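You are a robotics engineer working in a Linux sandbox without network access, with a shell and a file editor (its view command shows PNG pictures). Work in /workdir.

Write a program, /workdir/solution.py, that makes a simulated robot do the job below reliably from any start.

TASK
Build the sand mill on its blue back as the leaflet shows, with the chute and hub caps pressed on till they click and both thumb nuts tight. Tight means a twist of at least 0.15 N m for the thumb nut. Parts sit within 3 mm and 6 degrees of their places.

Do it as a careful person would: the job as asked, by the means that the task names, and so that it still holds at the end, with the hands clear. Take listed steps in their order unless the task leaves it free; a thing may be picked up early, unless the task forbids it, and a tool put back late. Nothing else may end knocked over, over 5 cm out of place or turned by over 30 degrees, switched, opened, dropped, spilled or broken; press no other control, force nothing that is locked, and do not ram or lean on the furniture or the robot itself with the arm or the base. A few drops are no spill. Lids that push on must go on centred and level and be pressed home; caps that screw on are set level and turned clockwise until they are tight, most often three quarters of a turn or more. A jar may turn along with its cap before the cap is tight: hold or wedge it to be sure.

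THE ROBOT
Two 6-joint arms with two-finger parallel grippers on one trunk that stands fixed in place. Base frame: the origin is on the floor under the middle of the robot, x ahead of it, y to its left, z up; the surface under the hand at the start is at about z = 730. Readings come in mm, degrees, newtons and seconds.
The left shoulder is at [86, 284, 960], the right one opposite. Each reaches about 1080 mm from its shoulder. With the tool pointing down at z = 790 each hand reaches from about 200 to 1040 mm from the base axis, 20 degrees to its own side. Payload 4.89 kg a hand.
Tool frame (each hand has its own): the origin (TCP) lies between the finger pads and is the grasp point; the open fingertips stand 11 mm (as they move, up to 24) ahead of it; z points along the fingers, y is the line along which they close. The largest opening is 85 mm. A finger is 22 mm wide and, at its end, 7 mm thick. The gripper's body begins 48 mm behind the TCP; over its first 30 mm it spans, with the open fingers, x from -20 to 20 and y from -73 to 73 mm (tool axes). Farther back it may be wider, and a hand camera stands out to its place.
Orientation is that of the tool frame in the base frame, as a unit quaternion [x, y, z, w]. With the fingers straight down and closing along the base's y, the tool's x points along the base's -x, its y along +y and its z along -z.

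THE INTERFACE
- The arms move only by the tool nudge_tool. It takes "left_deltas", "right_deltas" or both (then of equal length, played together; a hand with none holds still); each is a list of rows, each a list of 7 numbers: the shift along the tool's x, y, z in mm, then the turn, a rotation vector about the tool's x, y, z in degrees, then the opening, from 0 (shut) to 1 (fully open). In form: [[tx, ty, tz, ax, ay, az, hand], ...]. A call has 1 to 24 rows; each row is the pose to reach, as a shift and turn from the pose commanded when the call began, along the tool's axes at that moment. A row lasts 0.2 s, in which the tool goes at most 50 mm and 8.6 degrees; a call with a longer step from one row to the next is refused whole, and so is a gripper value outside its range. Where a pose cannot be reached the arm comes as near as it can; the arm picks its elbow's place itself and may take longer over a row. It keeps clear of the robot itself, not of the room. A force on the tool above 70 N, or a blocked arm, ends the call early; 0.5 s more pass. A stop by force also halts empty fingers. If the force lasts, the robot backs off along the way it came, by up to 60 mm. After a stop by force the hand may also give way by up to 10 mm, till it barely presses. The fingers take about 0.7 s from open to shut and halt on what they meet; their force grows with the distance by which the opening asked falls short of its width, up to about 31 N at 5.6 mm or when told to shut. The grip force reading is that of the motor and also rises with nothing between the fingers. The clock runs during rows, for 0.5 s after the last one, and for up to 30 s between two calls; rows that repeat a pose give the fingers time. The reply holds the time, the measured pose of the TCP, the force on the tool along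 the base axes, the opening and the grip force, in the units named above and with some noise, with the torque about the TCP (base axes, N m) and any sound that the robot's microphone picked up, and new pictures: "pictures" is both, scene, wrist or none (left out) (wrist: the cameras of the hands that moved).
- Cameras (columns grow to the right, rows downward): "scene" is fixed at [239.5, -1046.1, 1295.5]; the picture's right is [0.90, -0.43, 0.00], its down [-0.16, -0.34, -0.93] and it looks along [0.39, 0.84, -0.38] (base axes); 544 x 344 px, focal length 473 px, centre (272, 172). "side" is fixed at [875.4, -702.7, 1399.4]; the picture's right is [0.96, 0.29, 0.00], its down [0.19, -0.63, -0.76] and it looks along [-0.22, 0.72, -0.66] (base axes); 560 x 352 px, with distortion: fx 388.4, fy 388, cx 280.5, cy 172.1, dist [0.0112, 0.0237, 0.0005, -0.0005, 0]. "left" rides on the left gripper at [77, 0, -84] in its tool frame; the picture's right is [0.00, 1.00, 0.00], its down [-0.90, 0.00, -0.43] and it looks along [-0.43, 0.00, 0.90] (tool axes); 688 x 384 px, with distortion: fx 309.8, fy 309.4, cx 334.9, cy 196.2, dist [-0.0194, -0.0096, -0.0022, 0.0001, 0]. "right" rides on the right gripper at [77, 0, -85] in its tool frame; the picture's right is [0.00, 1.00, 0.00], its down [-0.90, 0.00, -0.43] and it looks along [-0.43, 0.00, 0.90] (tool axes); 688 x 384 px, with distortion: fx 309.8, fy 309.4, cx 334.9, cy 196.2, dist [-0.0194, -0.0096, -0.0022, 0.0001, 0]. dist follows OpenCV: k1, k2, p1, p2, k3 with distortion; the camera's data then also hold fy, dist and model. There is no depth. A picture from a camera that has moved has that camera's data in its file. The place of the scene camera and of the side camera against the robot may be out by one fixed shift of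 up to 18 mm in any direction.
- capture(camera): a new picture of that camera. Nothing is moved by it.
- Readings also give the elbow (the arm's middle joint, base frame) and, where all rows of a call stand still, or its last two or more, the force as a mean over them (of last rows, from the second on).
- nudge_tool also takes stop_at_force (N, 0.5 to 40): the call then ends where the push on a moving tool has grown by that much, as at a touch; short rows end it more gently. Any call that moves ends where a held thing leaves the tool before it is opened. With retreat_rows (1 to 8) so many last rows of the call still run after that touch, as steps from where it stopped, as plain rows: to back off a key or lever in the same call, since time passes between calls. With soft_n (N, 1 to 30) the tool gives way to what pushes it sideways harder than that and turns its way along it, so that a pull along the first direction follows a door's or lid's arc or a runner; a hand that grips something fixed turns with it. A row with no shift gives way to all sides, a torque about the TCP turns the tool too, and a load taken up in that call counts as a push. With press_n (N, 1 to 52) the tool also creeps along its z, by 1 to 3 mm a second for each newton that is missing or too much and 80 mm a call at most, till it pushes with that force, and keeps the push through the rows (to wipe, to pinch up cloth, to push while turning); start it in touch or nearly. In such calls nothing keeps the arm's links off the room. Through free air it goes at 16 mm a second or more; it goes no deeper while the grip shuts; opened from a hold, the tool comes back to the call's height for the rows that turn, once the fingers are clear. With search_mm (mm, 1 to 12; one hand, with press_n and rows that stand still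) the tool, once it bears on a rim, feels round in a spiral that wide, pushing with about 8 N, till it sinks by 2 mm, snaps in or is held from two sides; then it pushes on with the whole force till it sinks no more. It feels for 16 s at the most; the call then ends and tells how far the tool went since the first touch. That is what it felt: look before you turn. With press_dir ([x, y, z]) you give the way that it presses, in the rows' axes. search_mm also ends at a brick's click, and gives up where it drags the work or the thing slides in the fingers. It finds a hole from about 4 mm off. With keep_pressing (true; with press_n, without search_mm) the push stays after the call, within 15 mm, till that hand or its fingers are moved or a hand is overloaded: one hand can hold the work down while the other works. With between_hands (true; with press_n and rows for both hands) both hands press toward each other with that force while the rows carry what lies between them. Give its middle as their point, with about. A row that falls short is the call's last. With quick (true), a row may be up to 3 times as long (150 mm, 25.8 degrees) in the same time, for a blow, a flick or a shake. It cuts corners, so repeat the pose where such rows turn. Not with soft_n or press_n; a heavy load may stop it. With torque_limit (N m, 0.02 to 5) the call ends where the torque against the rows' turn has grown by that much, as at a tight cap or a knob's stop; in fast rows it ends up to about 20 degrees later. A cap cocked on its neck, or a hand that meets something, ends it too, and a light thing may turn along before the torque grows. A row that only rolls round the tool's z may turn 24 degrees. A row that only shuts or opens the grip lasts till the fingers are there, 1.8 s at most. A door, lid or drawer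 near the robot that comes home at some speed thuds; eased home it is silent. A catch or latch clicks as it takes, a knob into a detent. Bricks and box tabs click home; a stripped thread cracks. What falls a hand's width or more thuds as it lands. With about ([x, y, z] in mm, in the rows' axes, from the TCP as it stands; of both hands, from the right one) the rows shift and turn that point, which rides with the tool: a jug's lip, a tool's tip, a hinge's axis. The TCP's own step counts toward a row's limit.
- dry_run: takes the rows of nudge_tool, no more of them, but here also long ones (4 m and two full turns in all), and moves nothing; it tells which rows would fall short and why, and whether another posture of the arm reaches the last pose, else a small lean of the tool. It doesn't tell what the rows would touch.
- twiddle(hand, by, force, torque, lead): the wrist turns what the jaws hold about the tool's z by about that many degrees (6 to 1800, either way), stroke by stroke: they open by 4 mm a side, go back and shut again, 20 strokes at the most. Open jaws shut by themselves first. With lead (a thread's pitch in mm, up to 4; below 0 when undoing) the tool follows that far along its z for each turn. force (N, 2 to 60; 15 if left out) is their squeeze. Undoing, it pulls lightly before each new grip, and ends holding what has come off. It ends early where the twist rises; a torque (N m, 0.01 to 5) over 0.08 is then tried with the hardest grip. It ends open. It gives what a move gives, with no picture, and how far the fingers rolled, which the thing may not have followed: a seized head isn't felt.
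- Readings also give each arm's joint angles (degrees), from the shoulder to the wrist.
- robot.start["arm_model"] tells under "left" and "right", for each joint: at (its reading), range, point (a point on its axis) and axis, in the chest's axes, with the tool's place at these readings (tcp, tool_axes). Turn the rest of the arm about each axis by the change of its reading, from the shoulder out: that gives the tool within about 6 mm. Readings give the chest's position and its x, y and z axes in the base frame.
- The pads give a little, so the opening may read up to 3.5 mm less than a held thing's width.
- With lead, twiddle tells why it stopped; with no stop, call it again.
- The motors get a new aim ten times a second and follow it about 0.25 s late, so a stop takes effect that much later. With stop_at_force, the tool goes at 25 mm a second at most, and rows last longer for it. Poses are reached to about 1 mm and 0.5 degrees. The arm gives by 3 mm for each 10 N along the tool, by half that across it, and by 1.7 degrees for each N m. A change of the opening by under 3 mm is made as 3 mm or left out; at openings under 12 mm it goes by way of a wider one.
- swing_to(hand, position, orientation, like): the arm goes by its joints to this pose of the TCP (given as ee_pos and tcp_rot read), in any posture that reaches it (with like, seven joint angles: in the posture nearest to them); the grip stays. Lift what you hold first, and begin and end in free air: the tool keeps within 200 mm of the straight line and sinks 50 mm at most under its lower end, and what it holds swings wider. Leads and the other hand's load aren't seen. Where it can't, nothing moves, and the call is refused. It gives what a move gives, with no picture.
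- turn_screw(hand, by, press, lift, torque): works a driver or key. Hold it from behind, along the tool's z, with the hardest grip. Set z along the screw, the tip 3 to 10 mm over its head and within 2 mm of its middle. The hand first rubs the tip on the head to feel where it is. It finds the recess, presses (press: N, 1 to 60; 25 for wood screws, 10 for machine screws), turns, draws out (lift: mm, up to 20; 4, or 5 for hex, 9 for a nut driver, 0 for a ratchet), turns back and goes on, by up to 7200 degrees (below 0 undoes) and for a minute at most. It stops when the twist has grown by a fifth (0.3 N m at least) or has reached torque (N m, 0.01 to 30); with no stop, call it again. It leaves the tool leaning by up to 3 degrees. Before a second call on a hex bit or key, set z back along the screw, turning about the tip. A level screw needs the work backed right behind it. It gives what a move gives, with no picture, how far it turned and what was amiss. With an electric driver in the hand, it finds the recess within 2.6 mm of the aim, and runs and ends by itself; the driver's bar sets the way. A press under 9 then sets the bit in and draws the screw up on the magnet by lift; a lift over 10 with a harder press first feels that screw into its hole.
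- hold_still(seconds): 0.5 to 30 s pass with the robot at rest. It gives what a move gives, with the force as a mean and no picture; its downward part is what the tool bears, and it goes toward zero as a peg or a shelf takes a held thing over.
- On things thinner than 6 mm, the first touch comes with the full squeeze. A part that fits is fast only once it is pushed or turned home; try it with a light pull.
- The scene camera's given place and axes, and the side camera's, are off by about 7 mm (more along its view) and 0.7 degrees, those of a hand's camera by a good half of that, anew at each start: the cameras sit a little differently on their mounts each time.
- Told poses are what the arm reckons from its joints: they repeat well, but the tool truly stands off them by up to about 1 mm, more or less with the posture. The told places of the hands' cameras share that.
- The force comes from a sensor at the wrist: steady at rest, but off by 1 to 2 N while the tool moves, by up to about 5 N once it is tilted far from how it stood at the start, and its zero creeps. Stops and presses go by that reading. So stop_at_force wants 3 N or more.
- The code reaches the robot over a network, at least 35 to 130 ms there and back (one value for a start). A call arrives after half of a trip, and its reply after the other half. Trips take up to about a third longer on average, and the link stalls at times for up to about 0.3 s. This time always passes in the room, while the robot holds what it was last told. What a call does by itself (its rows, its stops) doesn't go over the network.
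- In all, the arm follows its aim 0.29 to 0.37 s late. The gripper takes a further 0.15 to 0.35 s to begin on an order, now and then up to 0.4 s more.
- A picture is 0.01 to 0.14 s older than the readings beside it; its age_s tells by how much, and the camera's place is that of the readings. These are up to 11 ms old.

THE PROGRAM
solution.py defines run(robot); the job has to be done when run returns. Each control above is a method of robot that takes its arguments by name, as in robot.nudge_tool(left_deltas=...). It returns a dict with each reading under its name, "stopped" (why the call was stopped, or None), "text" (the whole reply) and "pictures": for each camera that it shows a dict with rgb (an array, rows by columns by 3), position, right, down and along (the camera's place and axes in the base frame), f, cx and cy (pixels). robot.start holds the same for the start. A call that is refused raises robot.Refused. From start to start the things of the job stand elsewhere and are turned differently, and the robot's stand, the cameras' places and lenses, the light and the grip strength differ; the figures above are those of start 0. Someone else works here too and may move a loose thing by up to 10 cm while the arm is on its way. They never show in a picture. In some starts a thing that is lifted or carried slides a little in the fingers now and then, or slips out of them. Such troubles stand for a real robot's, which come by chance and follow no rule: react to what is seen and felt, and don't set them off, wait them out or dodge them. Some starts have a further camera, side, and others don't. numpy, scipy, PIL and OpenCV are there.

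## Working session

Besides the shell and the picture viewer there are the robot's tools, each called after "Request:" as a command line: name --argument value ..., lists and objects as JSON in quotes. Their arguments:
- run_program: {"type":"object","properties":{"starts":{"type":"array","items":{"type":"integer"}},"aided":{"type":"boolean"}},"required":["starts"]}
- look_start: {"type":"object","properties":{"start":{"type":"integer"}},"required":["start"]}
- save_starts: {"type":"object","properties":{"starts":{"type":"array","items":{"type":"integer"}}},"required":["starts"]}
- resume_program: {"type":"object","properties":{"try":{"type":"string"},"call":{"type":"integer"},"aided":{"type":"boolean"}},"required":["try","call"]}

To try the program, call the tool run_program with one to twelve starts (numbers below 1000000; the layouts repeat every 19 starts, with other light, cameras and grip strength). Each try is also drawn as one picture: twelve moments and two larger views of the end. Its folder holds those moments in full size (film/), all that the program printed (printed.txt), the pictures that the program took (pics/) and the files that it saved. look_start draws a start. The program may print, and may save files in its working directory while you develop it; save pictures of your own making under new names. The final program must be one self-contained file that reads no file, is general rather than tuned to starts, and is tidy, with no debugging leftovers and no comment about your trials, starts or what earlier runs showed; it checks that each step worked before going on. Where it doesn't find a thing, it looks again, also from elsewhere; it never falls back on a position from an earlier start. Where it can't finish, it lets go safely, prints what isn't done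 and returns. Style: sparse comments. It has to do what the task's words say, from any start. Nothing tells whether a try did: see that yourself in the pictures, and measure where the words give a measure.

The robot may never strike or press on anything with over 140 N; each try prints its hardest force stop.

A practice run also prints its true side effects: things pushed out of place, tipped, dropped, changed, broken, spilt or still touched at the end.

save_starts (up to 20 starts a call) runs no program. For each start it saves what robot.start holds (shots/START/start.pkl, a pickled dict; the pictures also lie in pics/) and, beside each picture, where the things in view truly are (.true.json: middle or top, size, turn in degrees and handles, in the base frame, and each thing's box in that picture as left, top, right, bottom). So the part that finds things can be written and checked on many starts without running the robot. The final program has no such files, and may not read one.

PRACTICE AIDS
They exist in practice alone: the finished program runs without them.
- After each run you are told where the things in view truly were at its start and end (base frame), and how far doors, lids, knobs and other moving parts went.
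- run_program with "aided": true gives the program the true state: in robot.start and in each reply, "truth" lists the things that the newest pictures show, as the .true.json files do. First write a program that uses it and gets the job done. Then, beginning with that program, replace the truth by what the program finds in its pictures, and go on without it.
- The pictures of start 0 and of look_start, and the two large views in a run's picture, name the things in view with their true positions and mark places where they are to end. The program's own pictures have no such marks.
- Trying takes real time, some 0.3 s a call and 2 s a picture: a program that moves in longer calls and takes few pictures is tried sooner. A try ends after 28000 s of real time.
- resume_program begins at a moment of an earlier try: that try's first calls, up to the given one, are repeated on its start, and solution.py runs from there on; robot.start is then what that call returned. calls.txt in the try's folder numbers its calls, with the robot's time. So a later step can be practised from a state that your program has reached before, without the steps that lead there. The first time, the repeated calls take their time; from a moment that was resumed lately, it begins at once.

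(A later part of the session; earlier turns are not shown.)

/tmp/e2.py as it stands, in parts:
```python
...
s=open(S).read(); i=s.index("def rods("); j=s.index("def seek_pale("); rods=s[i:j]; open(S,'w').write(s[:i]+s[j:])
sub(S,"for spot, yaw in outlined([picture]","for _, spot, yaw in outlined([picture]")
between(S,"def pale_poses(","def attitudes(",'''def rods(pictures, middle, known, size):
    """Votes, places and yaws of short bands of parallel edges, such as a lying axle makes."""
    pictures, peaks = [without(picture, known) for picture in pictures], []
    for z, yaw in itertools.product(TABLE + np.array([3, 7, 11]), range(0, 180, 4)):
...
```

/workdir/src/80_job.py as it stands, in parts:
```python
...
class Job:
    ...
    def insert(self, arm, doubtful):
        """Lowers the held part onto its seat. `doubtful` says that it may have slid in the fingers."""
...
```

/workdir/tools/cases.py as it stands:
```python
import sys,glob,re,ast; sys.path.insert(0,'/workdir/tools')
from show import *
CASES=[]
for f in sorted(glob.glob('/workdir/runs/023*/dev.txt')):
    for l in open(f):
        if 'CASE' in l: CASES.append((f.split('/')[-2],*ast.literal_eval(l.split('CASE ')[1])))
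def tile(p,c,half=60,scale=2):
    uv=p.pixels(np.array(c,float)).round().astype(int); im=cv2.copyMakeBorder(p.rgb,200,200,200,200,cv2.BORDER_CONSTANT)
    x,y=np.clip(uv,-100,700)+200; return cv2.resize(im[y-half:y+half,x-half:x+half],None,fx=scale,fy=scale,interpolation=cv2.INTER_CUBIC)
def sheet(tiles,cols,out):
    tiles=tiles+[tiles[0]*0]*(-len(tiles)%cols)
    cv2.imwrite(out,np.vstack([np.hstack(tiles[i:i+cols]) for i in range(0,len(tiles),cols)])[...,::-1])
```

```bash
cd /workdir && sed -n 381,760p src/80_job.py
```

```text
        part.pose = shift(*(part.pose - goal)[:2, 3]) @ goal
        if part.tumbled:
            self.bench.lose(part)

    def put_aside(self, part, goals):
        """Moves the part to one of the goals; returns whether there was a way to."""
        choice = goals and self.choose([part], goals)
        taken = choice and self.pick_up(choice, goals)
        if taken:
            arm, _, goal = taken
            self.set_down(arm, goal)
        return bool(choice)

    def drag(self, part):
        """Draws a squat part out of a corner, pressing on its top; returns whether there was a way to."""
        arm = self.nearest(part.centre)
        plan = plan_drag(self.bench, arm, part)
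        if plan and self.inspect(arm, part, plan[0]):
            plan = plan_drag(self.bench, arm, part)
            if plan and self.bear_down(arm, plan[0], 4):
                arm.move(shift(*plan[1]) @ arm.aim, 4, rest=2)
                arm.ease()
                self.expect(arm, arm.rise(20))
                part.pose = shift(*plan[1]) @ part.pose
            return True
        return bool(plan)

    def make_way(self, part, goal):
        """Moves a part that cannot go straight to its goal to a handier spot, or else a neighbour that hems it in.

        A tumbled part is set upright, or at first on its side."""
        skin = carry(part.pose, part.shape.skin)
        gaps = {t: cKDTree(skin).query(carry(t.pose, t.shape.skin))[0].min() for t in self.bench.movable}
        for thing in sorted((t for t in gaps if gaps[t] < 45), key=gaps.get):
            arm = self.nearest(goal[:3, 3] if thing is part else thing.centre)
            for rest in rests(thing):
                if self.put_aside(thing, free_spots(self.bench, thing, arm, skin, rest)):
                    return
            if thing is part and part.kind in SQUAT and not part.tumbled and self.drag(part):
                return
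        raise Trouble(f'the {part.kind} cannot be taken to its place')

    def place_back(self):
        """Slides the back to where the arms reach all its seats."""
        for _ in range(8):
            self.find_lost()
            way, blocking = plan_site(self.bench, self.arms)
            if blocking:
                part, swept = blocking[0], np.vstack([carry(pose, self.back.shape.skin) for pose in way[::2] + way[-1:]])
                if self.put_aside(part, free_spots(self.bench, part, self.nearest(part.centre), swept)):
                    continue
            choice = way and not blocking and self.choose([self.back], way[-1:])
            if not choice:
                return
            taken = self.pick_up(choice, way[-1:])
            if not taken:
                continue
            arm, grip, _ = taken
            arm.follow([pose @ grip for pose in way], stop_at_force=12)
            self.back.pose = flat(*(arm.pose @ inv(grip))[:2, 3], TABLE, yaw_of(arm.pose @ inv(grip)))
            arm.grip(HOLDS['back'].opening)
            self.follow_back(arm, self.view(arm, self.back.pose[:3, 3], 260))
            if norm(untwist(inv(way[-1]) @ self.back.pose)) < 12:
                return

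    # Building a part in.

    def target(self, kind, seat):
        """Where the seat is; the caps go by the bar, which has some play."""
        if kind == 'cap':
            return self.bench.built('bar')[0].pose @ shift(z=-SLEEVE_TOP) @ seat
        return self.back.pose @ seat

    def line_up(self, arm):
        """Fits the held part and the mill to one picture; returns whether the mill is seen."""
        picture, last = arm.look(), self.back.pose
        self.fit_held(arm, picture)
        if support(self.bench.fit_mill([picture], {self.back: freedom([2, 2, 0, 0, 0, 1])})['mill'], 40) > .6:
            return True
        self.back.pose = last
        return self.fit_back([picture]) > .65

    def gauge(self, arm):
        """Touches the top of the boss with the held axle, to learn how far that sticks out."""
        part = arm.held
        tool = self.back.pose @ shift(x=5, z=ENTRY['axle']) @ part.goal @ inv(part.grip)
        self.travel(arm, tool)
        if arm.move(shift(z=-8) @ tool, 3, stop_at_force=4):
            self.expect(arm)
            arm.press(3)
            part.pose = part.grip = part.grip @ shift(z=tool[2, 3] - arm.pose[2, 3])
            arm.ease()
        self.expect(arm, arm.rise(12))

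    def insert(self, arm, doubtful):
        """Lowers the held part onto its seat. `doubtful` says that it may have slid in the fingers."""
        part = arm.held

        def target():
            return self.target(part.kind, part.goal)

        def over(height):
            turned = turn(z=yaw_of(inv(target()) @ tool @ part.pose) * (part.kind in PERIOD))
            return shift(z=height) @ target() @ turned @ inv(part.pose)

        def standoff():
            return (arm.pose @ part.pose)[2, 3] - target()[2, 3]

        def seated():
            self.expect(arm)
            if self.line_up(arm):
                error = inv(target()) @ arm.pose @ part.pose
                return norm(error[:2, 3]) < 2.5 and standoff() < STANDOFF.get(part.kind, 3) and tilt_of(error) < 6

        tool, entry, found = target() @ inv(part.pose), ENTRY[part.kind], False
        for attempt, (ahead, aside) in enumerate(TRIES):
            if not found:
                self.travel(arm, over(entry + 5))
                picture = arm.look()
                self.fit_held(arm, picture)
                self.follow_back(arm, [picture])
                self.travel(arm, over(entry + 5))
            if part.kind == 'axle' and attempt == (0 if doubtful else 1):
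                self.gauge(arm)
            self.lower(arm, over(entry + 5))
            found = self.line_up(arm)
            if found and norm(arm.pose[:3, 3] - over(entry + 5)[:3, 3]) > 1:
                self.lower(arm, over(entry + 5))
                found = self.line_up(arm)
            if not found:
                continue
            offset = shift(*carry(turn(z=yaw_of(arm.aim @ DOWN)), [ahead, aside, 0]))
            self.expect(arm, arm.move(offset @ over(entry + 3), rest=2))
            self.link.heard, idle = '', arm.force[2]
            heights = np.r_[np.arange(entry + 1, max(entry - 14, -3), -2), np.arange(entry - 16, -3, -4), -3]
            if arm.follow([offset @ over(height) for height in heights], stop_at_force=5) and part.kind == 'nut':
                arm.touch_down()
            if seated():
                return
            self.expect(arm, arm.move(shift(z=entry + 5 - standoff()) @ arm.aim, 5, rest=2))
            if arm.force[2] < idle - 2 and part.kind in STANDOFF:  # it has caught, and the mill hangs on it
                return arm.touch_down()
        raise Trouble(f'the {part.kind} did not go onto its seat')

    def clicked(self, arm=None, forces=()):
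        """Presses ever harder until a click is heard; returns whether one was."""
        for force in (*forces, None):
            if 'snap' in self.link.heard or 'click' in self.link.heard:
                return True
            if force:
                arm.press(force, rest=5)
        return False

    def push_home(self, part):
        """Presses on top of the part with the shut fingers."""
        arm, tool = part.taker, self.target(part.kind, part.goal) @ inv(part.grip)
        self.engage(arm)
        tool[:3, 3] = carry(part.pose, part.shape.high * UP) - fingertip(0) * tool[:3, 2]
        self.travel(arm, tool)
        arm.grip(0)
        self.lower(arm, shift(z=12) @ tool)
        arm.move(shift(z=-3) @ tool, 3, stop_at_force=5)
        if not self.clicked(arm, (20, 32, 45)):
            self.doubts.append(f'the {part.kind} was pressed on, but no click was heard')
        arm.ease()
        arm.rise(15)

    def confirm(self, part):
        """Whether a part that has left the hand is seen on its seat, from one side or another."""
        arm, seat = part.taker, inv(self.back.pose) @ self.target(part.kind, part.goal)
        self.bench.seat(part, shift(z=THREAD * (part.kind == 'nut')) @ seat)
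        self.engage(arm)
        arm.preset(85)
        for heading in (None, 70, -70)[part.kind == 'axle':]:
            if heading:
                pictures = self.view(arm, part.centre, 150, heading)
            else:
                self.travel(arm, shift(z=25) @ arm.aim)
                pictures = [arm.look()]
            if not pictures:
                continue
            self.follow_back(arm, pictures)
            seated = self.back.pose @ part.seat
            poses = spun(seated, part.kind, 8)[:8] if part.kind == 'wheel' else [part.pose]
            edges = best_fit(pictures, part, poses, freedom([1, 1, 1, 1, 1, 2]), self.bench.scenery)
            error = inv(seated) @ part.pose
            if edges > .6 and norm(error[:2, 3]) < 2.5 and error[2, 3] < 2.5:
                if part.kind in ('wheel', 'bar'):
                    part.seat = part.local
                return True
        part.local, part.base = self.back.pose @ part.seat, None
        self.bench.lose(part)
        return False

    def build_in(self, kind, colour, seat):
        """Returns the part. One from an earlier attempt may still be in the hand, or have dropped onto the seat."""
        part = self.current
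        landed = part and not part.hand and norm((part.pose - self.target(kind, seat))[:2, 3]) < 10
        if not (landed and self.confirm(part)):
            held = bool(part and part.hand)
            if not held:
                self.current = None
                part = self.current = self.fetch(kind, colour, seat)
            self.insert(part.taker, held or part.tumbled)
            if kind in CLICKING:
                self.clicked(part.taker, (14, 22))
            self.let_go(part.taker)
            if not self.confirm(part):
                raise Trouble(f'the {kind} is not on its seat')
        if kind in CLICKING and not self.clicked():
            self.push_home(part)
        self.current = None
        return part

    # The thumb nuts.

    def over_nut(self, arm, nut, wrist):
        """The upright pose for turning the nut, with the wrist at that angle."""
        tool = flat(*nut.pose[:2, 3], TABLE + NUT_GRIP + fingertip(26), arm.facing(nut.centre)) @ DOWN
        q = arm.chain.solve(tool)
        return None if q is None else tool @ turn(z=wrist - arm.sense * q[-1])

    def turners(self, nut):
        """The arms that can turn the nut, the one at work first."""
        able = [arm for arm in self.arms if arm.distance(nut.centre) < 905]
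        if not able:
            raise Trouble('the nut is out of reach')
        return sorted(able, key=lambda arm: arm is not self.busy)

    def find_nut(self, arm, nut, wrist):
        """Brings the open hand over the nut and measures how high on its post that is."""
        self.engage(arm)
        arm.preset(HOLDS['nut'].opening)
        self.travel(arm, self.over_nut(arm, nut, wrist))
        self.follow_back(arm, [arm.look()])
        self.travel(arm, self.over_nut(arm, nut, wrist))
        self.lower(arm, shift(z=18) @ self.over_nut(arm, nut, wrist))
        picture, post = arm.look(), nut.seat[:2, 3]
        self.bench.fit_mill([picture], {self.back: level(self.back, 1)})
        poses = [self.back.pose @ shift(*post, BAR_TOP + height) for height in range(0, 11, 2)]
        if best_fit([picture], nut, poses, freedom(PLAY['nut']), self.bench.scenery) > .5:
            nut.seat = shift(*post, nut.local[2, 3])
        nut.local = nut.seat

    def grip_nut(self, arm, nut, wrist):
        self.lower(arm, self.over_nut(arm, nut, wrist), 4)
        arm.grip(0)
        if not arm.holds(HOLDS['nut']):
            arm.grip(HOLDS['nut'].opening)
            raise Trouble('the nut was not gripped')

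    def run_down(self, nut):
        """Spins the nut down its post, stroke by stroke, until it meets the bar."""
        arm = self.turners(nut)[0]
        self.find_nut(arm, nut, -ROLL)
        for _ in range(14):
            self.grip_nut(arm, nut, -ROLL)
            snug = arm.press(8, 2 * ROLL, 23.5 if nut.seat[2, 3] > BAR_TOP + 2.3 else 8, rest=1, torque_limit=.09)
            nut.seat = shift(z=-PITCH * (arm.wrist + ROLL) / 360) @ nut.seat
            if snug and nut.seat[2, 3] > BAR_TOP + 3:
                arm.press(4, -ROLL - arm.wrist, 12, rest=1)
            arm.ease()
            arm.grip(HOLDS['nut'].opening)
            if snug:
                self.find_nut(arm, nut, arm.wrist)
                if nut.seat[2, 3] < BAR_TOP + 1.8:
                    self.bench.seat(self.bench.built('bar')[0], shift(z=SLEEVE_TOP))
                    return
                self.lower(arm, self.over_nut(arm, nut, arm.wrist), 4)
            self.expect(arm, arm.roll(-ROLL - arm.wrist))
        raise Trouble('the nut did not run down')

    def plan_hold(self, nut):
        """An arm and its wrist's angle for tightening the nut, the other arm, and its poses for holding the mill."""
        other = next(t for t in self.bench.built('nut') if t is not nut)
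        for arm in sorted(self.turners(nut), key=lambda arm: arm.distance(nut.centre) - arm.distance(other.centre)):
            helper = self.arms[arm is self.arms[0]]
            wrist = min(range(-ROLL, ROLL - 90, 15), key=lambda wrist: self.over_nut(
                arm, nut, wrist + 30)[:3, 0] @ (other.centre - nut.centre))
            busy = np.vstack([arm.bulk(self.over_nut(arm, nut, wrist + more)) for more in (0, 45, 90)])
            holds = plan_rest(self.bench, helper, other, busy)
            if holds:
                return arm, wrist, helper, [inv(self.back.pose) @ tool for tool in holds]
        return self.turners(nut)[0], -ROLL, None, []

    def nip_up(self, arm, force):
        """Turns on in small steps for as long as the twist grows; returns the greatest twist."""
        zero, twists, last = arm.twist, [0], min(arm.wrist + 90, ROLL)
        while arm.wrist < last and twists[-1] < FIRM and (len(twists) < 5 or twists[-1] > twists[-5] + .02):
            arm.press(force, np.clip((FIRM - twists[-1]) / .012, 6, 15), 4, rest=2)
            twists.append(arm.twist - zero)
        arm.ease()
        return max(twists)

    def tighten(self, nut):
        twists = []
        for attempt in range(3):
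            arm, wrist, helper, holds = self.plan_hold(nut)
            self.find_nut(arm, nut, wrist + 5 * attempt)
            self.grip_nut(arm, nut, wrist + 5 * attempt)
            held = any(self.bear_down(helper, self.back.pose @ tool, 10, keep_pressing=True) for tool in holds[:12])
            twists.append(self.nip_up(arm, 5 if held else 15))
            arm.grip(HOLDS['nut'].opening)
            if held:
                helper.ease()
                self.travel(helper, helper.station)
            self.expect(arm, arm.rise(25))
            if twists[-1] > TIGHT + (.06 if held else .03):
                return
        if max(twists) < TIGHT:
            raise Trouble('the nut did not get tight')
        self.doubts.append(f'a nut took a twist of only {max(twists):.2f} N m')

    # The whole.

    def recover(self, put_back):
        """Takes the hands up, after putting back what is held if that is asked for."""
        self.busy = None
        for arm in self.arms:
            arm.ease()
            if not arm.held and not arm.order:
                arm.grip(arm.opening + 12)
            self.travel(arm, arm.aim)
        for arm in self.arms:
            if arm.held:
                self.engage(arm)
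                if put_back or arm.held is not self.current:
                    self.set_down(arm, arm.held.home)

    def persist(self, step, *arguments):
        for attempt in itertools.count(1):
            try:
                return step(*arguments)
            except (Trouble, self.link.robot.Refused) as trouble:
                if attempt >= (3 if isinstance(trouble, Missing) else 8):
                    raise
                print(f'Trying again: {trouble}.')
            for _ in range(2):
                with contextlib.suppress(Trouble):
                    self.recover(attempt % 2 == 0 and arguments[:1] != ('axle',))
                    break

    def prepare(self):
        self.persist(self.find_back)
        self.persist(self.survey, [(-45, -290, 330), (0, -120, 380), (0, 120, 380), (-25, 290, 330)])
        self.persist(self.search, lambda: not self.bench.missing())
        self.persist(self.place_back)

    def build(self):
        while self.todo:
            part = self.persist(self.build_in, *self.todo[0])
            if part.kind == 'nut':
                nuts = self.bench.built('nut')
                self.persist(self.run_down, part)
                for nut in nuts * (len(nuts) == len(POSTS)):
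                    self.persist(self.tighten, nut)
            self.todo.pop(0)

    def withdraw(self):
        self.recover(True)
        for arm in self.arms:
            arm.preset(85)
            self.travel(arm, arm.station)


def run(robot):
    job = Job(robot)
    try:
        job.prepare()
        job.build()
    except (Trouble, robot.Refused) as trouble:
        print(f'Gave up: {trouble}. Not done: ' + ', '.join(step[0] for step in job.todo) + '.')
    with contextlib.suppress(Trouble, robot.Refused):
        job.withdraw()
    for doubt in job.doubts:
        print(f'Not sure: {doubt}.')
```

```bash
cd /workdir && grep -n -A16 "TEST cap" runs/028_start90/dev.txt | cut -c1-200 | head -30; grep -n -A14 "TEST cap" runs/028_start215/dev.txt | cut -c1-200 | head -30; sed -n 140,152p runs/028_start90/calls_dev.txt | cut -c1-220; cat tools/dev.py | head -120
```

```text
14:[30 t48 r110] TEST cap[844.2 145.2 734.   21.4]
15-[30 t48 r110] drag cap[844.2 145.2 734.   21.4]
16-[30 t48 r111]  inspect l cap[844.2 145.2 734.   21.4] [844.5 147.2 769.1   0. ]
17-[32 t80 r128]    fit shows p17 cap [-1.1 -0.   0.   0.   0.   0. ] s0.87 l0.81 
18-[32 t80 r128]   = True
19-[32 t80 r128]  bear_down l [843.5 146.8 769.1   0. ] 4
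20-[37 t91 r139]    press 4 0 -> z769.6 j6 -9.3 F[-0.6  0.3  3.3] Tz 0.01 w0.0 
21-[37 t91 r139]   = True
22-[40 t96 r148]  = True
23-[40 t96 r148] dragged True cap[845.2 159.7 734.   21.4]
24-[40 t96 r148] put_aside cap[845.2 159.7 734.   21.4] ([845.2 159.7 734.    0. ] [845.2 159.7 734.   15. ] [845.2 159.7 734.   30. ] [845.2 159.7 734.   45. ])
25-[40 t96 r149]   plan l cap 1.8 lean 0 head -60/-67 goal lean 0 w21.6 0.3s
26-[40 t96 r149]  inspect l cap[845.2 159.7 734.   21.4] [ 845.2  159.7  763.3 -156. ]
27-[43 t100 r153]    moved cap[841.5 143.1 734.   78.4] [ -3.7 -16.6   0. ]
28-[43 t100 r153]    fit shows p18 cap [ 0.1  0.1  0.   0.   0.  -0. ] s0.49 l0.76 
29-[43 t100 r153]   = True
30-[43 t100 r158]   plan l cap inf None 4.2s
13:[30 t46 r102] TEST cap[649.4 471.5 734.    1. ]
14-[30 t46 r102] drag cap[649.4 471.5 734.    1. ]
15-[30 t46 r104]  inspect l cap[649.4 471.5 734.    1. ] [651.4 471.3 769.1   0. ]
16-[32 t74 r119]    fit shows p17 cap [-0. -0.  0.  0.  0. -0.] s0.96 l0.82 
17-[32 t74 r119]   = True
18-[32 t74 r119]  bear_down l [651.4 471.2 769.1   0. ] 4
19-[37 t84 r129]    press 4 0 -> z769.0 j6 -38.2 F[0.1 0.2 3.2] Tz 0.03 w0.0 
20-[37 t84 r129]   = True
21-[40 t91 r137]  = True
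22-[40 t91 r137] dragged True cap[713.8 463.  734.    1. ]
23-[40 t91 r137] put_aside cap[713.8 463.  734.    1. ] ([713.8 463.  734.    0. ] [713.8 463.  734.   15. ] [713.8 463.  734.   30. ] [713.8 463.  734.   45. ])
24-[40 t91 r137]   plan l cap 1.9 lean 0 head 67/66 goal lean 0 w21.6 0.2s
25-[40 t91 r137]  inspect l cap[713.8 463.  734.    1. ] [713.8 463.  763.3 -63.4]
26-[43 t96 r142]     ~true p18 hub cap [663.0, 472.0, 745.0] yaw -113.0 tilt 83 [730.0, 760.0]
27-[43 t96 r142]    fit check p18 cap [-0.9 -0.2  0.   0.   0.  -0. ] s0.16 l0.00 


# ---- dev hooks
import time,traceback,pickle,os,functools as _ft
np.set_printoptions(suppress=True,linewidth=220,precision=2)
T0=time.time(); DEV={'n':0,'depth':0}
class Logged:
    def __init__(s,r):
        s._r=r; s.start=r.start; s.Refused=r.Refused; s.n=0; s.t=0; s.f=open('calls_dev.txt','w'); s.truth=[]
    def __getattr__(s,n):
        f=getattr(s._r,n)
        def g(*a,**k):
            o=f(*a,**k); s.n+=1; s.t=o.get('time',s.t)
            if n=='nudge_tool':
                h='left' if 'left_deltas' in k else 'right'; rows=k[h+'_deltas']
                opt={a:b for a,b in k.items() if 'deltas' not in a and a!='press_dir'}
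                base=('time','left_','right_','chest','left j','right j','stops so')
                extra=' | '.join(l[:170] for l in o['text'].split('\n') if not l.startswith(base))
                line=f"{s.n} t{s.t} {h[0]} {len(rows)}r {np.round(rows[-1],1)} {opt or ''} -> {o[h+'_ee_pos']} F{o[h+'_contact_force']} T{o[h+'_torque']} w{o[h+'_gripper_width']} j6 {o[h+'_joint angles'][-1]} {extra}"
                s.f.write(line+'\n'); s.f.flush()
                if o.get('heard') or 'reach' in extra or 'left the tool' in extra or 'blocked' in extra: say('!',extra)
            return o
        return g
LOG=open('dev.txt','w')
def say(*a):
    r=DEV.get('robot'); print(f"[{r.n if r else 0} t{r.t if r else 0:.0f} r{time.time()-T0:.0f}]"+' '*DEV['depth'],*a,flush=True,file=LOG)
_print=print
def print(*a,**k):
    if 'file' not in k: say('PRINT',*a); a=[str(x)[:110] for x in a]
    _print(*a,**k)
def xyz(T): return np.r_[T[:3,3],yaw_of(T)].round(1)
def brief(x):
    if isinstance(x,Arm): return x.hand[0]
    if isinstance(x,Thing): return f"{x.kind}{xyz(x.pose)}"
    if isinstance(x,np.ndarray): return str(xyz(x)) if x.shape==(4,4) else str(x.round(1)) if x.size<8 else ''
    if isinstance(x,(tuple,list)): return '('+' '.join(brief(y) for y in x[:4])+')'
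    if isinstance(x,float): return f'{x:.2f}'
    if callable(x) or isinstance(x,(Picture,Bench)): return ''
    return str(x)
def traced(cls,*names):
    for name in names:
        def wrap_(f,name=name):
            def g(self,*a,**k):
                say(name,*[brief(x) for x in a]); DEV['depth']+=1
                try: o=f(self,*a,**k)
                finally: DEV['depth']-=1
                if o is not None: say(' =',brief(o))
                return o
            return g
        setattr(cls,name,wrap_(getattr(cls,name)))
_look=Arm.look
def look(self):
    p=_look(self); DEV['n']+=1; p.n=DEV['n']
    pickle.dump(dict(tool=p.tool,mount=p.mount,opening=p.opening,hand=p.hand,shot={k:v for k,v in self.link.reply['pictures'][self.hand].items() if k!='rgb'},
        things=[(t.kind,t.colour,t.pose,t.hand,t.seat) for t in (DEV['job'].bench.things if DEV['job'].bench else [])]),open(f'p{p.n:03d}.pkl','wb'))
    cv2.imwrite(f'p{p.n:03d}.png',p.rgb[...,::-1]); watch(self.link.reply.get('truth') or [],p.n,self); return p
KNOWN=[]
def watch(truth,n,arm):
    open('truth.txt','a').write(f'p{n} '+' '.join(f"{t['name'].replace(' ','_')}{t['centre']}y{t.get('yaw',0):.0f}t{t.get('tilt')}".replace(', ',',') for t in truth)+'\n')
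    for t in truth:
        if 'centre' not in t: continue
        t.setdefault('tilt',0); t.setdefault('yaw',0)
        if arm.held and arm.held.kind in t['name']+(' wheel' if 'paddle' in t['name'] else '') and norm(t['centre']-arm.pose[:3,3])<45 and t.get('foot_top_z',[0])[0]>733:
            say('  ~inhand',f'p{n}',t['name'],carry(inv(arm.pose),t['centre']).round(1),'tilt',t['tilt'],'believed',arm.held.centre.round(1),f'{tilt_of(arm.pose@arm.held.pose):.0f}'); continue
        same=[k for k in KNOWN if k['name']==t['name']]
        if not any(norm(np.subtract(k['centre'],t['centre']))<2.1 and abs(k['tilt']-t['tilt'])<3 for k in same):
            if len(same)>={'hub cap':3,'steel axle':3,'thumb nut':2}.get(t['name'],1): say('  ~true',f'p{n}',t['name'],t['centre'],'yaw',t['yaw'],'tilt',t['tilt'],t.get('foot_top_z'))
            KNOWN.append(t)
Arm.look=look
_refine=refine
def refine(pictures,free,*a,**k):
    old={b:b.pose for b in free}; tr=_refine(pictures,free,*a,**k)
    import sys; who=sys._getframe(1).f_code.co_name
    if who=='fit_mill': who=sys._getframe(2).f_code.co_name
    if who not in("best_pose","best_fit","locate"):
        say(' fit',who,'p%s'%getattr(pictures[-1],'n',''),*[(f"{b.kind} {untwist(inv(old[b])@b.pose).round(1)}" if not b.base else b.kind)+f" s{support(tr[b]):.2f}/{sum(len(t.uv) for t in tr[b])}" for b in free])
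    return tr
_bf=best_fit
def best_fit(pictures,thing,*a):
    import sys; who=sys._getframe(1).f_code.co_name; old=thing.pose; e=_bf(pictures,thing,*a)
    if who!='fit': say(' fit',who,f'p{pictures[-1].n}',thing.kind,untwist(inv(old)@thing.pose).round(1),f's{e:.2f}',f'l{likeness(pictures,thing):.2f}' if thing.colour else '',f'seat error {untwist(inv(thing.seat)@thing.local).round(1)}' if thing.base else '')
    return e
_fh=Job.fit_held
def fit_held(self,arm,picture):
    p=arm.held; old=p.pose; e=_fh(self,arm,picture); D=p.pose@inv(old); t=Trace(picture,p,picture.own,2)
    say(' held',f'p{picture.n}',np.r_[p.centre-carry(old,p.shape.centre),untwist(D)[3:]].round(1),f's{support([t]):.2f}/{len(t.uv)}',f'l{likeness([picture],p):.2f}' if p.colour else '',f'w{arm.opening}')
Job.fit_held=fit_held
_ts=Bench.take_stock
def take_stock(self,pictures):
    old={t:t.pose for t in self.things}; _ts(self,pictures)
    for t in old:
        if t not in self.things: say(' gone',brief(t))
        elif norm(t.pose[:3,3]-old[t][:3,3])>2: say(' moved',brief(t),(t.pose[:3,3]-old[t][:3,3]).round(1))
    new=[brief(t) for t in self.things if t not in old]
    if new: say(' new',*new)
    if self.missing(): say(' missing',self.missing())
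Bench.take_stock=take_stock
_pg=plan_grip
def plan_grip(bench,arm,part,goals,*a):
    t=time.time(); c,p=_pg(bench,arm,part,goals,*a)
    if p or time.time()-t>3: say(' plan',arm.hand[0],part.kind,f'{c:.1f}',p and f"lean {tilt_of(p[0]@DOWN):.0f} head {wrap(yaw_of(p[0]@inv(DOWN))-arm.facing(p[0][:3,3])):.0f}/{wrap(yaw_of(p[3]@p[1]@inv(DOWN))-arm.facing(p[3][:3,3])):.0f} goal lean {tilt_of(p[3]@p[1]@DOWN):.0f} w{p[2].width}",f'{time.time()-t:.1f}s')
    return c,p
Job.plain={}
_lg=Job.let_go
def let_go(self,arm):
    say(' let_go at',untwist(inv(self.back.pose)@arm.pose@arm.held.pose).round(1)); _lg(self,arm)
Job.let_go=let_go
_press=Arm.press
def press(self,force,angle=0.,*a,**k):
    o=_press(self,force,angle,*a,**k); say(f' press {force} {angle:.0f} -> z{self.pose[2,3]:.1f} j6 {self.joints[-1]} F{self.force.round(1)} Tz {self.twist} w{self.opening}',(o or '')[:50]); return o
Arm.press=press
_bi=Job.build_in
def build_in(self,kind,colour,seat):
    n=len(STEPS)-len(self.todo); say('STEP',n,kind,colour)
    pickle.dump(dict(call=DEV['robot'].n,things=[(t.kind,t.colour,t.pose,t.hand,t.seat) for t in self.bench.things],origin=self.bench.origin,todo=len(self.todo),
        arms=[{k:getattr(a,k) for k in('mount','order','aim','calibrated','station')} for a in self.arms],busy=self.arms.index(self.busy or self.arms[0]),start={k:v for k,v in DEV['first'].items()}if n==0 else None),open(f'ck{DEV["robot"].n}.pkl','wb'))
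    if n>=DEV.get('until',99): raise KeyboardInterrupt
    return _bi(self,kind,colour,seat)
Job.build_in=build_in
traced(Job,'calibrate','survey','inspect','put_aside','place_back','push_home','confirm','tighten','nip_up','run_down','gauge','bear_down','drag','plan_hold','recover','find_back','make_way','reach_for','look_for','set_down','feel_for')
```

```bash
cd /workdir && cat tools/show.py; ls runs/028_start215 | head -60 | tr '\n' ' '; cat /tmp/g.py; cat tools/offline.py
```

```text
# show.py run scale cols n n n ... -> v/s.png with the believed edges drawn
exec(open('/workdir/tools/data.py').read()) if 'pics_of' not in globals() else None
def load(run,n):
    d=pickle.load(open(f'/workdir/runs/{run}/p{n:03d}.pkl','rb')); shot=dict(d['shot'],rgb=np.ascontiguousarray(cv2.imread(f'/workdir/runs/{run}/p{n:03d}.png')[...,::-1]))
    p=Picture(shot,d['hand'],d['tool'],d['opening']); p.mount=d['mount']; p.own=[Body(fingers(p.opening),np.eye(4),p.hand)]; T=[]
    for k,c,pose,h,s in d['things']: t=Thing(k,c,pose); t.hand,t.seat=h,s; T.append(t)
    back=[t for t in T if t.kind=='back']
    for t in T:
        if t.seat is not None: pose=t.pose; t.base=back[0]; t.pose=pose
    p.n=n; return p,T
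if __name__=='__main__' and sys.argv[0].endswith('show.py'):
    run,s,cols=sys.argv[1],float(sys.argv[2]),int(sys.argv[3]); ims=[]
    for n in sys.argv[4:]:
        p,T=load(run,int(n.rstrip('r'))); im=draw(p,[] if n.endswith('r') else [t for t in T if t.kind!='tray' and t.hand in(None,p.hand)],s)
        cv2.putText(im,n,(5,20),0,.7,(0,255,255),2); ims.append(im)
    cv2.imwrite('/workdir/v/s.png',tile(ims,cols))
calls.txt calls_dev.txt dev.txt film film.png first.pkl p001.pkl p001.png p002.pkl p002.png p003.pkl p003.png p004.pkl p004.png p005.pkl p005.png p006.pkl p006.png p007.pkl p007.png p008.pkl p008.png p009.pkl p009.png p010.pkl p010.png p011.pkl p011.png p012.pkl p012.png p013.pkl p013.png p014.pkl p014.png p015.pkl p015.png p016.pkl p016.png p017.pkl p017.png p018.pkl p018.png p019.pkl p019.png p020.pkl p020.png p021.pkl p021.png pics printed.txt solution.py truth.txt import sys; sys.path.insert(0,'/workdir/tools')
from offline import *
for run in ('027_start218','027_start215','025_start89','024_start90'):
    d='/workdir/runs/'+run; cks=sorted(glob.glob(d+'/ck[0-9]*.pkl'),key=lambda f:int(f.split('ck')[-1][:-4])); ck=pickle.load(open(cks[0],'rb'))
    job=job_at(run,12); b=job.bench; b.things=[Thing('socket' if k=='stand' else k,c,p) for k,c,p,h,s in ck['things'] if k not in('wheel','bar','hopper','foot','chute','nut')]; b.back=[t for t in b.things if t.kind=='back'][0]
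    kind,col,seat=STEPS[-2]
    for part in b.supply(kind,col):
        t=time.time(); c=job.choose([part],spun(b.back.pose@seat,kind))
        if c: print(run,desc(c),round(b.room(c[2][0],31,b.skins(part)),1),f'{time.time()-t:.1f}s'); continue
        t1=time.time(); r=job.choose([part],free_spots(b,part,job.arms[0],carry(part.pose,part.shape.skin))); t2=time.time(); p=plan_drag(b,job.arms[0],part); print(run,part.centre,r,p and (untwist(p[0]@DOWN),p[1]),f'{t1-t:.1f} {t2-t1:.1f} {time.time()-t2:.1f}s')
import sys,time; sys.path.insert(0,'/workdir/tools')
from cases import *
class R: pass
def job_at(run,n):
    r=R(); r.start=pickle.load(open(f'/workdir/runs/{run}/first.pkl','rb')); job=Job(r)
    p,T=load(run,n); job.bench=Bench([t for t in T if t.kind=='back'][0]); job.bench.things=T
    p0,T0=load(run,12); b0=[t for t in T0 if t.kind=='back'][0]; job.bench.origin=Bench(b0).origin
    job.bench.views=[load(run,k)[0] for k in range(3,15)]
    return job
def desc(c):
    arm,part,(tool,grip,hold,goal)=c
    return f"{arm.hand[0]} w{hold.width} lean {tilt_of(tool@DOWN):.0f}>{tilt_of(goal@grip@DOWN):.0f} to tilt {tilt_of(goal):.0f}"
def solve(job,part):
    b=job.bench; out=[]; seat=[s for k,c,s in STEPS if k==part.kind][0]
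    def put(thing,goals):
        c=goals and job.choose([thing],goals)
        if c:
            out.append(('' if thing is part else 'NB '+thing.kind+' ')+desc(c)); g=c[2][3]; f=b.floor(carry(g,thing.shape.centre)); r=np.eye(4) if tilt_of(g)<40 else turn(x=90) if thing.kind=='foot' else frame(R=g[:3,:3]); thing.pose=resting(thing.shape,r,[*carry(g,thing.shape.centre)[:2],f],0); b.judge(thing)
        return bool(c)
    job.put_aside=put
    for _ in range(4):
        if not part.tumbled: return out+['ok']
        c=not part.perched and job.choose([part],spun(b.back.pose@seat,part.kind))
        if c: return out+['SEAT '+desc(c)]
        try: job.make_way(part,b.back.pose@seat)
        except Trouble: return out+['FAIL']
    return out+['LOOP']
if __name__=='__main__':
    loc=pickle.load(open('/tmp/loc.pkl','rb'))
    for i in map(int,sys.argv[1:]):
        run,kind,col,n0,n1,spot,tr=CASES[i]; job=job_at(run,n0)
        if i in loc: part=Thing(kind,col,loc[i])
        else: part=locate([load(run,n)[0] for n in range(n0+1,n1+1)],kind,col,np.array(tr['centre']),job.bench.scenery)[1]
        job.bench.judge(part); job.bench.things.append(part); t=time.time()
        if part.tumbled: print(i,kind,f'tilt {tilt_of(part.pose):.0f}',solve(job,part),f'{time.time()-t:.0f}s',flush=True)
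```

```bash
cd /workdir && grep -E "^3[3-9] |^40 " runs/028_start90/calls_dev.txt | cut -c1-260; echo; grep -E "^3[3-9] |^40 " runs/028_start215/calls_dev.txt | cut -c1-260; python3 - <<'E'
import sys; sys.path.insert(0,'/workdir/tools')
import cv2,numpy as np
ims=[]
for r,n in (('028_start215',17),('028_start218',17),('028_start90',17),('028_start89',19)):
    im=cv2.imread(f'/workdir/runs/{r}/p{n:03d}.png'); im=im[60:330,170:510]; im=cv2.resize(im,None,fx=2,fy=2,interpolation=cv2.INTER_CUBIC); cv2.putText(im,r,(5,20),0,.7,(0,255,255),2); ims.append(im)
cv2.imwrite('/workdir/v/s.png',np.vstack([np.hstack(ims[:2]),np.hstack(ims[2:])]))
E
```

```text
34 t83.2 l 2r [ 0.9 -0.9 -0.6  0.1 -0.2  0.   0. ]  -> [843.3, 147.0, 839.2] F[0.0, 0.0, 0.2] T[0.01, 0.0, -0.01] w0.0 j6 -9.3 
35 t87.0 l 15r [-0.1 -0.1 62.   0.  -0.1  0.   0. ] {'stop_at_force': 5} -> [843.7, 147.0, 777.2] F[-0.1, -0.1, 0.6] T[0.01, -0.01, 0.02] w0.0 j6 -9.3 
36 t89.1 l 9r [ 0.  -0.1 14.   0.  -0.   0.   0. ] {'stop_at_force': 4} -> [843.8, 147.1, 769.7] F[0.2, 0.0, 1.0] T[0.0, -0.01, 0.01] w0.0 j6 -9.3 stopped in row 7 (left hand): the force on the tool changed by as much as was asked; the commanded pose now lies 
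37 t90.9 l 5r [0. 0. 0. 0. 0. 0. 0.] {'press_n': 4} -> [843.8, 147.1, 769.6] F[-0.4, 0.1, 3.1] T[0.02, -0.01, 0.01] w0.0 j6 -9.3 
38 t92.8 l 6r [ 3.1 14.7  0.   0.   0.   0.   0. ]  -> [846.3, 162.7, 769.4] F[0.4, 0.5, 3.4] T[-0.02, -0.05, 0.01] w0.0 j6 -10.4 
39 t94.0 l 2r [-0.   0.  -1.7 -0.  -0.  -0.   0. ]  -> [846.1, 161.8, 769.7] F[0.0, -0.1, 0.7] T[0.0, -0.08, 0.0] w0.0 j6 -10.4 
40 t95.6 l 4r [  0.   0. -20.   0.   0.  -0.   0.]  -> [845.9, 162.1, 790.1] F[0.3, 0.1, -0.2] T[-0.01, 0.05, -0.01] w0.0 j6 -10.4 

34 t76.6 l 2r [-0.2 -0.1  0.   0.1 -0.1  0.1  0. ]  -> [651.1, 471.3, 839.1] F[-0.1, -0.6, -0.2] T[0.09, -0.03, 0.01] w0.0 j6 -38.3 
35 t80.3 l 15r [ 0.   0.  61.9 -0.   0.   0.   0. ] {'stop_at_force': 5} -> [651.6, 471.1, 777.0] F[-0.1, -0.6, 0.4] T[0.1, -0.03, 0.01] w0.0 j6 -38.2 
36 t82.3 l 8r [ 0.1  0.  14.  -0.   0.1 -0.   0. ] {'stop_at_force': 4} -> [651.9, 470.8, 769.1] F[0.5, 0.2, 1.1] T[-0.02, 0.04, 0.02] w0.0 j6 -38.2 stopped in row 7 (left hand): the force on the tool changed by as much as was asked; the commanded pose now lie
37 t84.0 l 5r [0. 0. 0. 0. 0. 0. 0.] {'press_n': 4} -> [651.9, 470.8, 769.0] F[0.1, 0.2, 3.2] T[0.0, 0.08, 0.03] w0.0 j6 -38.2 
38 t88.5 l 19r [-63.4  14.1   0.3   0.    0.    0.    0. ]  -> [715.9, 461.9, 767.5] F[0.4, -0.2, -0.7] T[0.03, 0.02, 0.01] w0.0 j6 -35.6 
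39 t89.6 l 2r [-0.  -0.  -1.7  0.  -0.   0.   0. ]  -> [715.9, 461.9, 768.8] F[0.2, -0.2, -0.7] T[0.02, 0.01, 0.01] w0.0 j6 -35.6 
40 t90.9 l 3r [ -0.  -0. -20.   0.   0.  -0.   0.]  -> [716.1, 461.8, 789.1] F[0.5, 0.4, -0.5] T[-0.05, 0.06, -0.01] w0.0 j6 -35.6 
```

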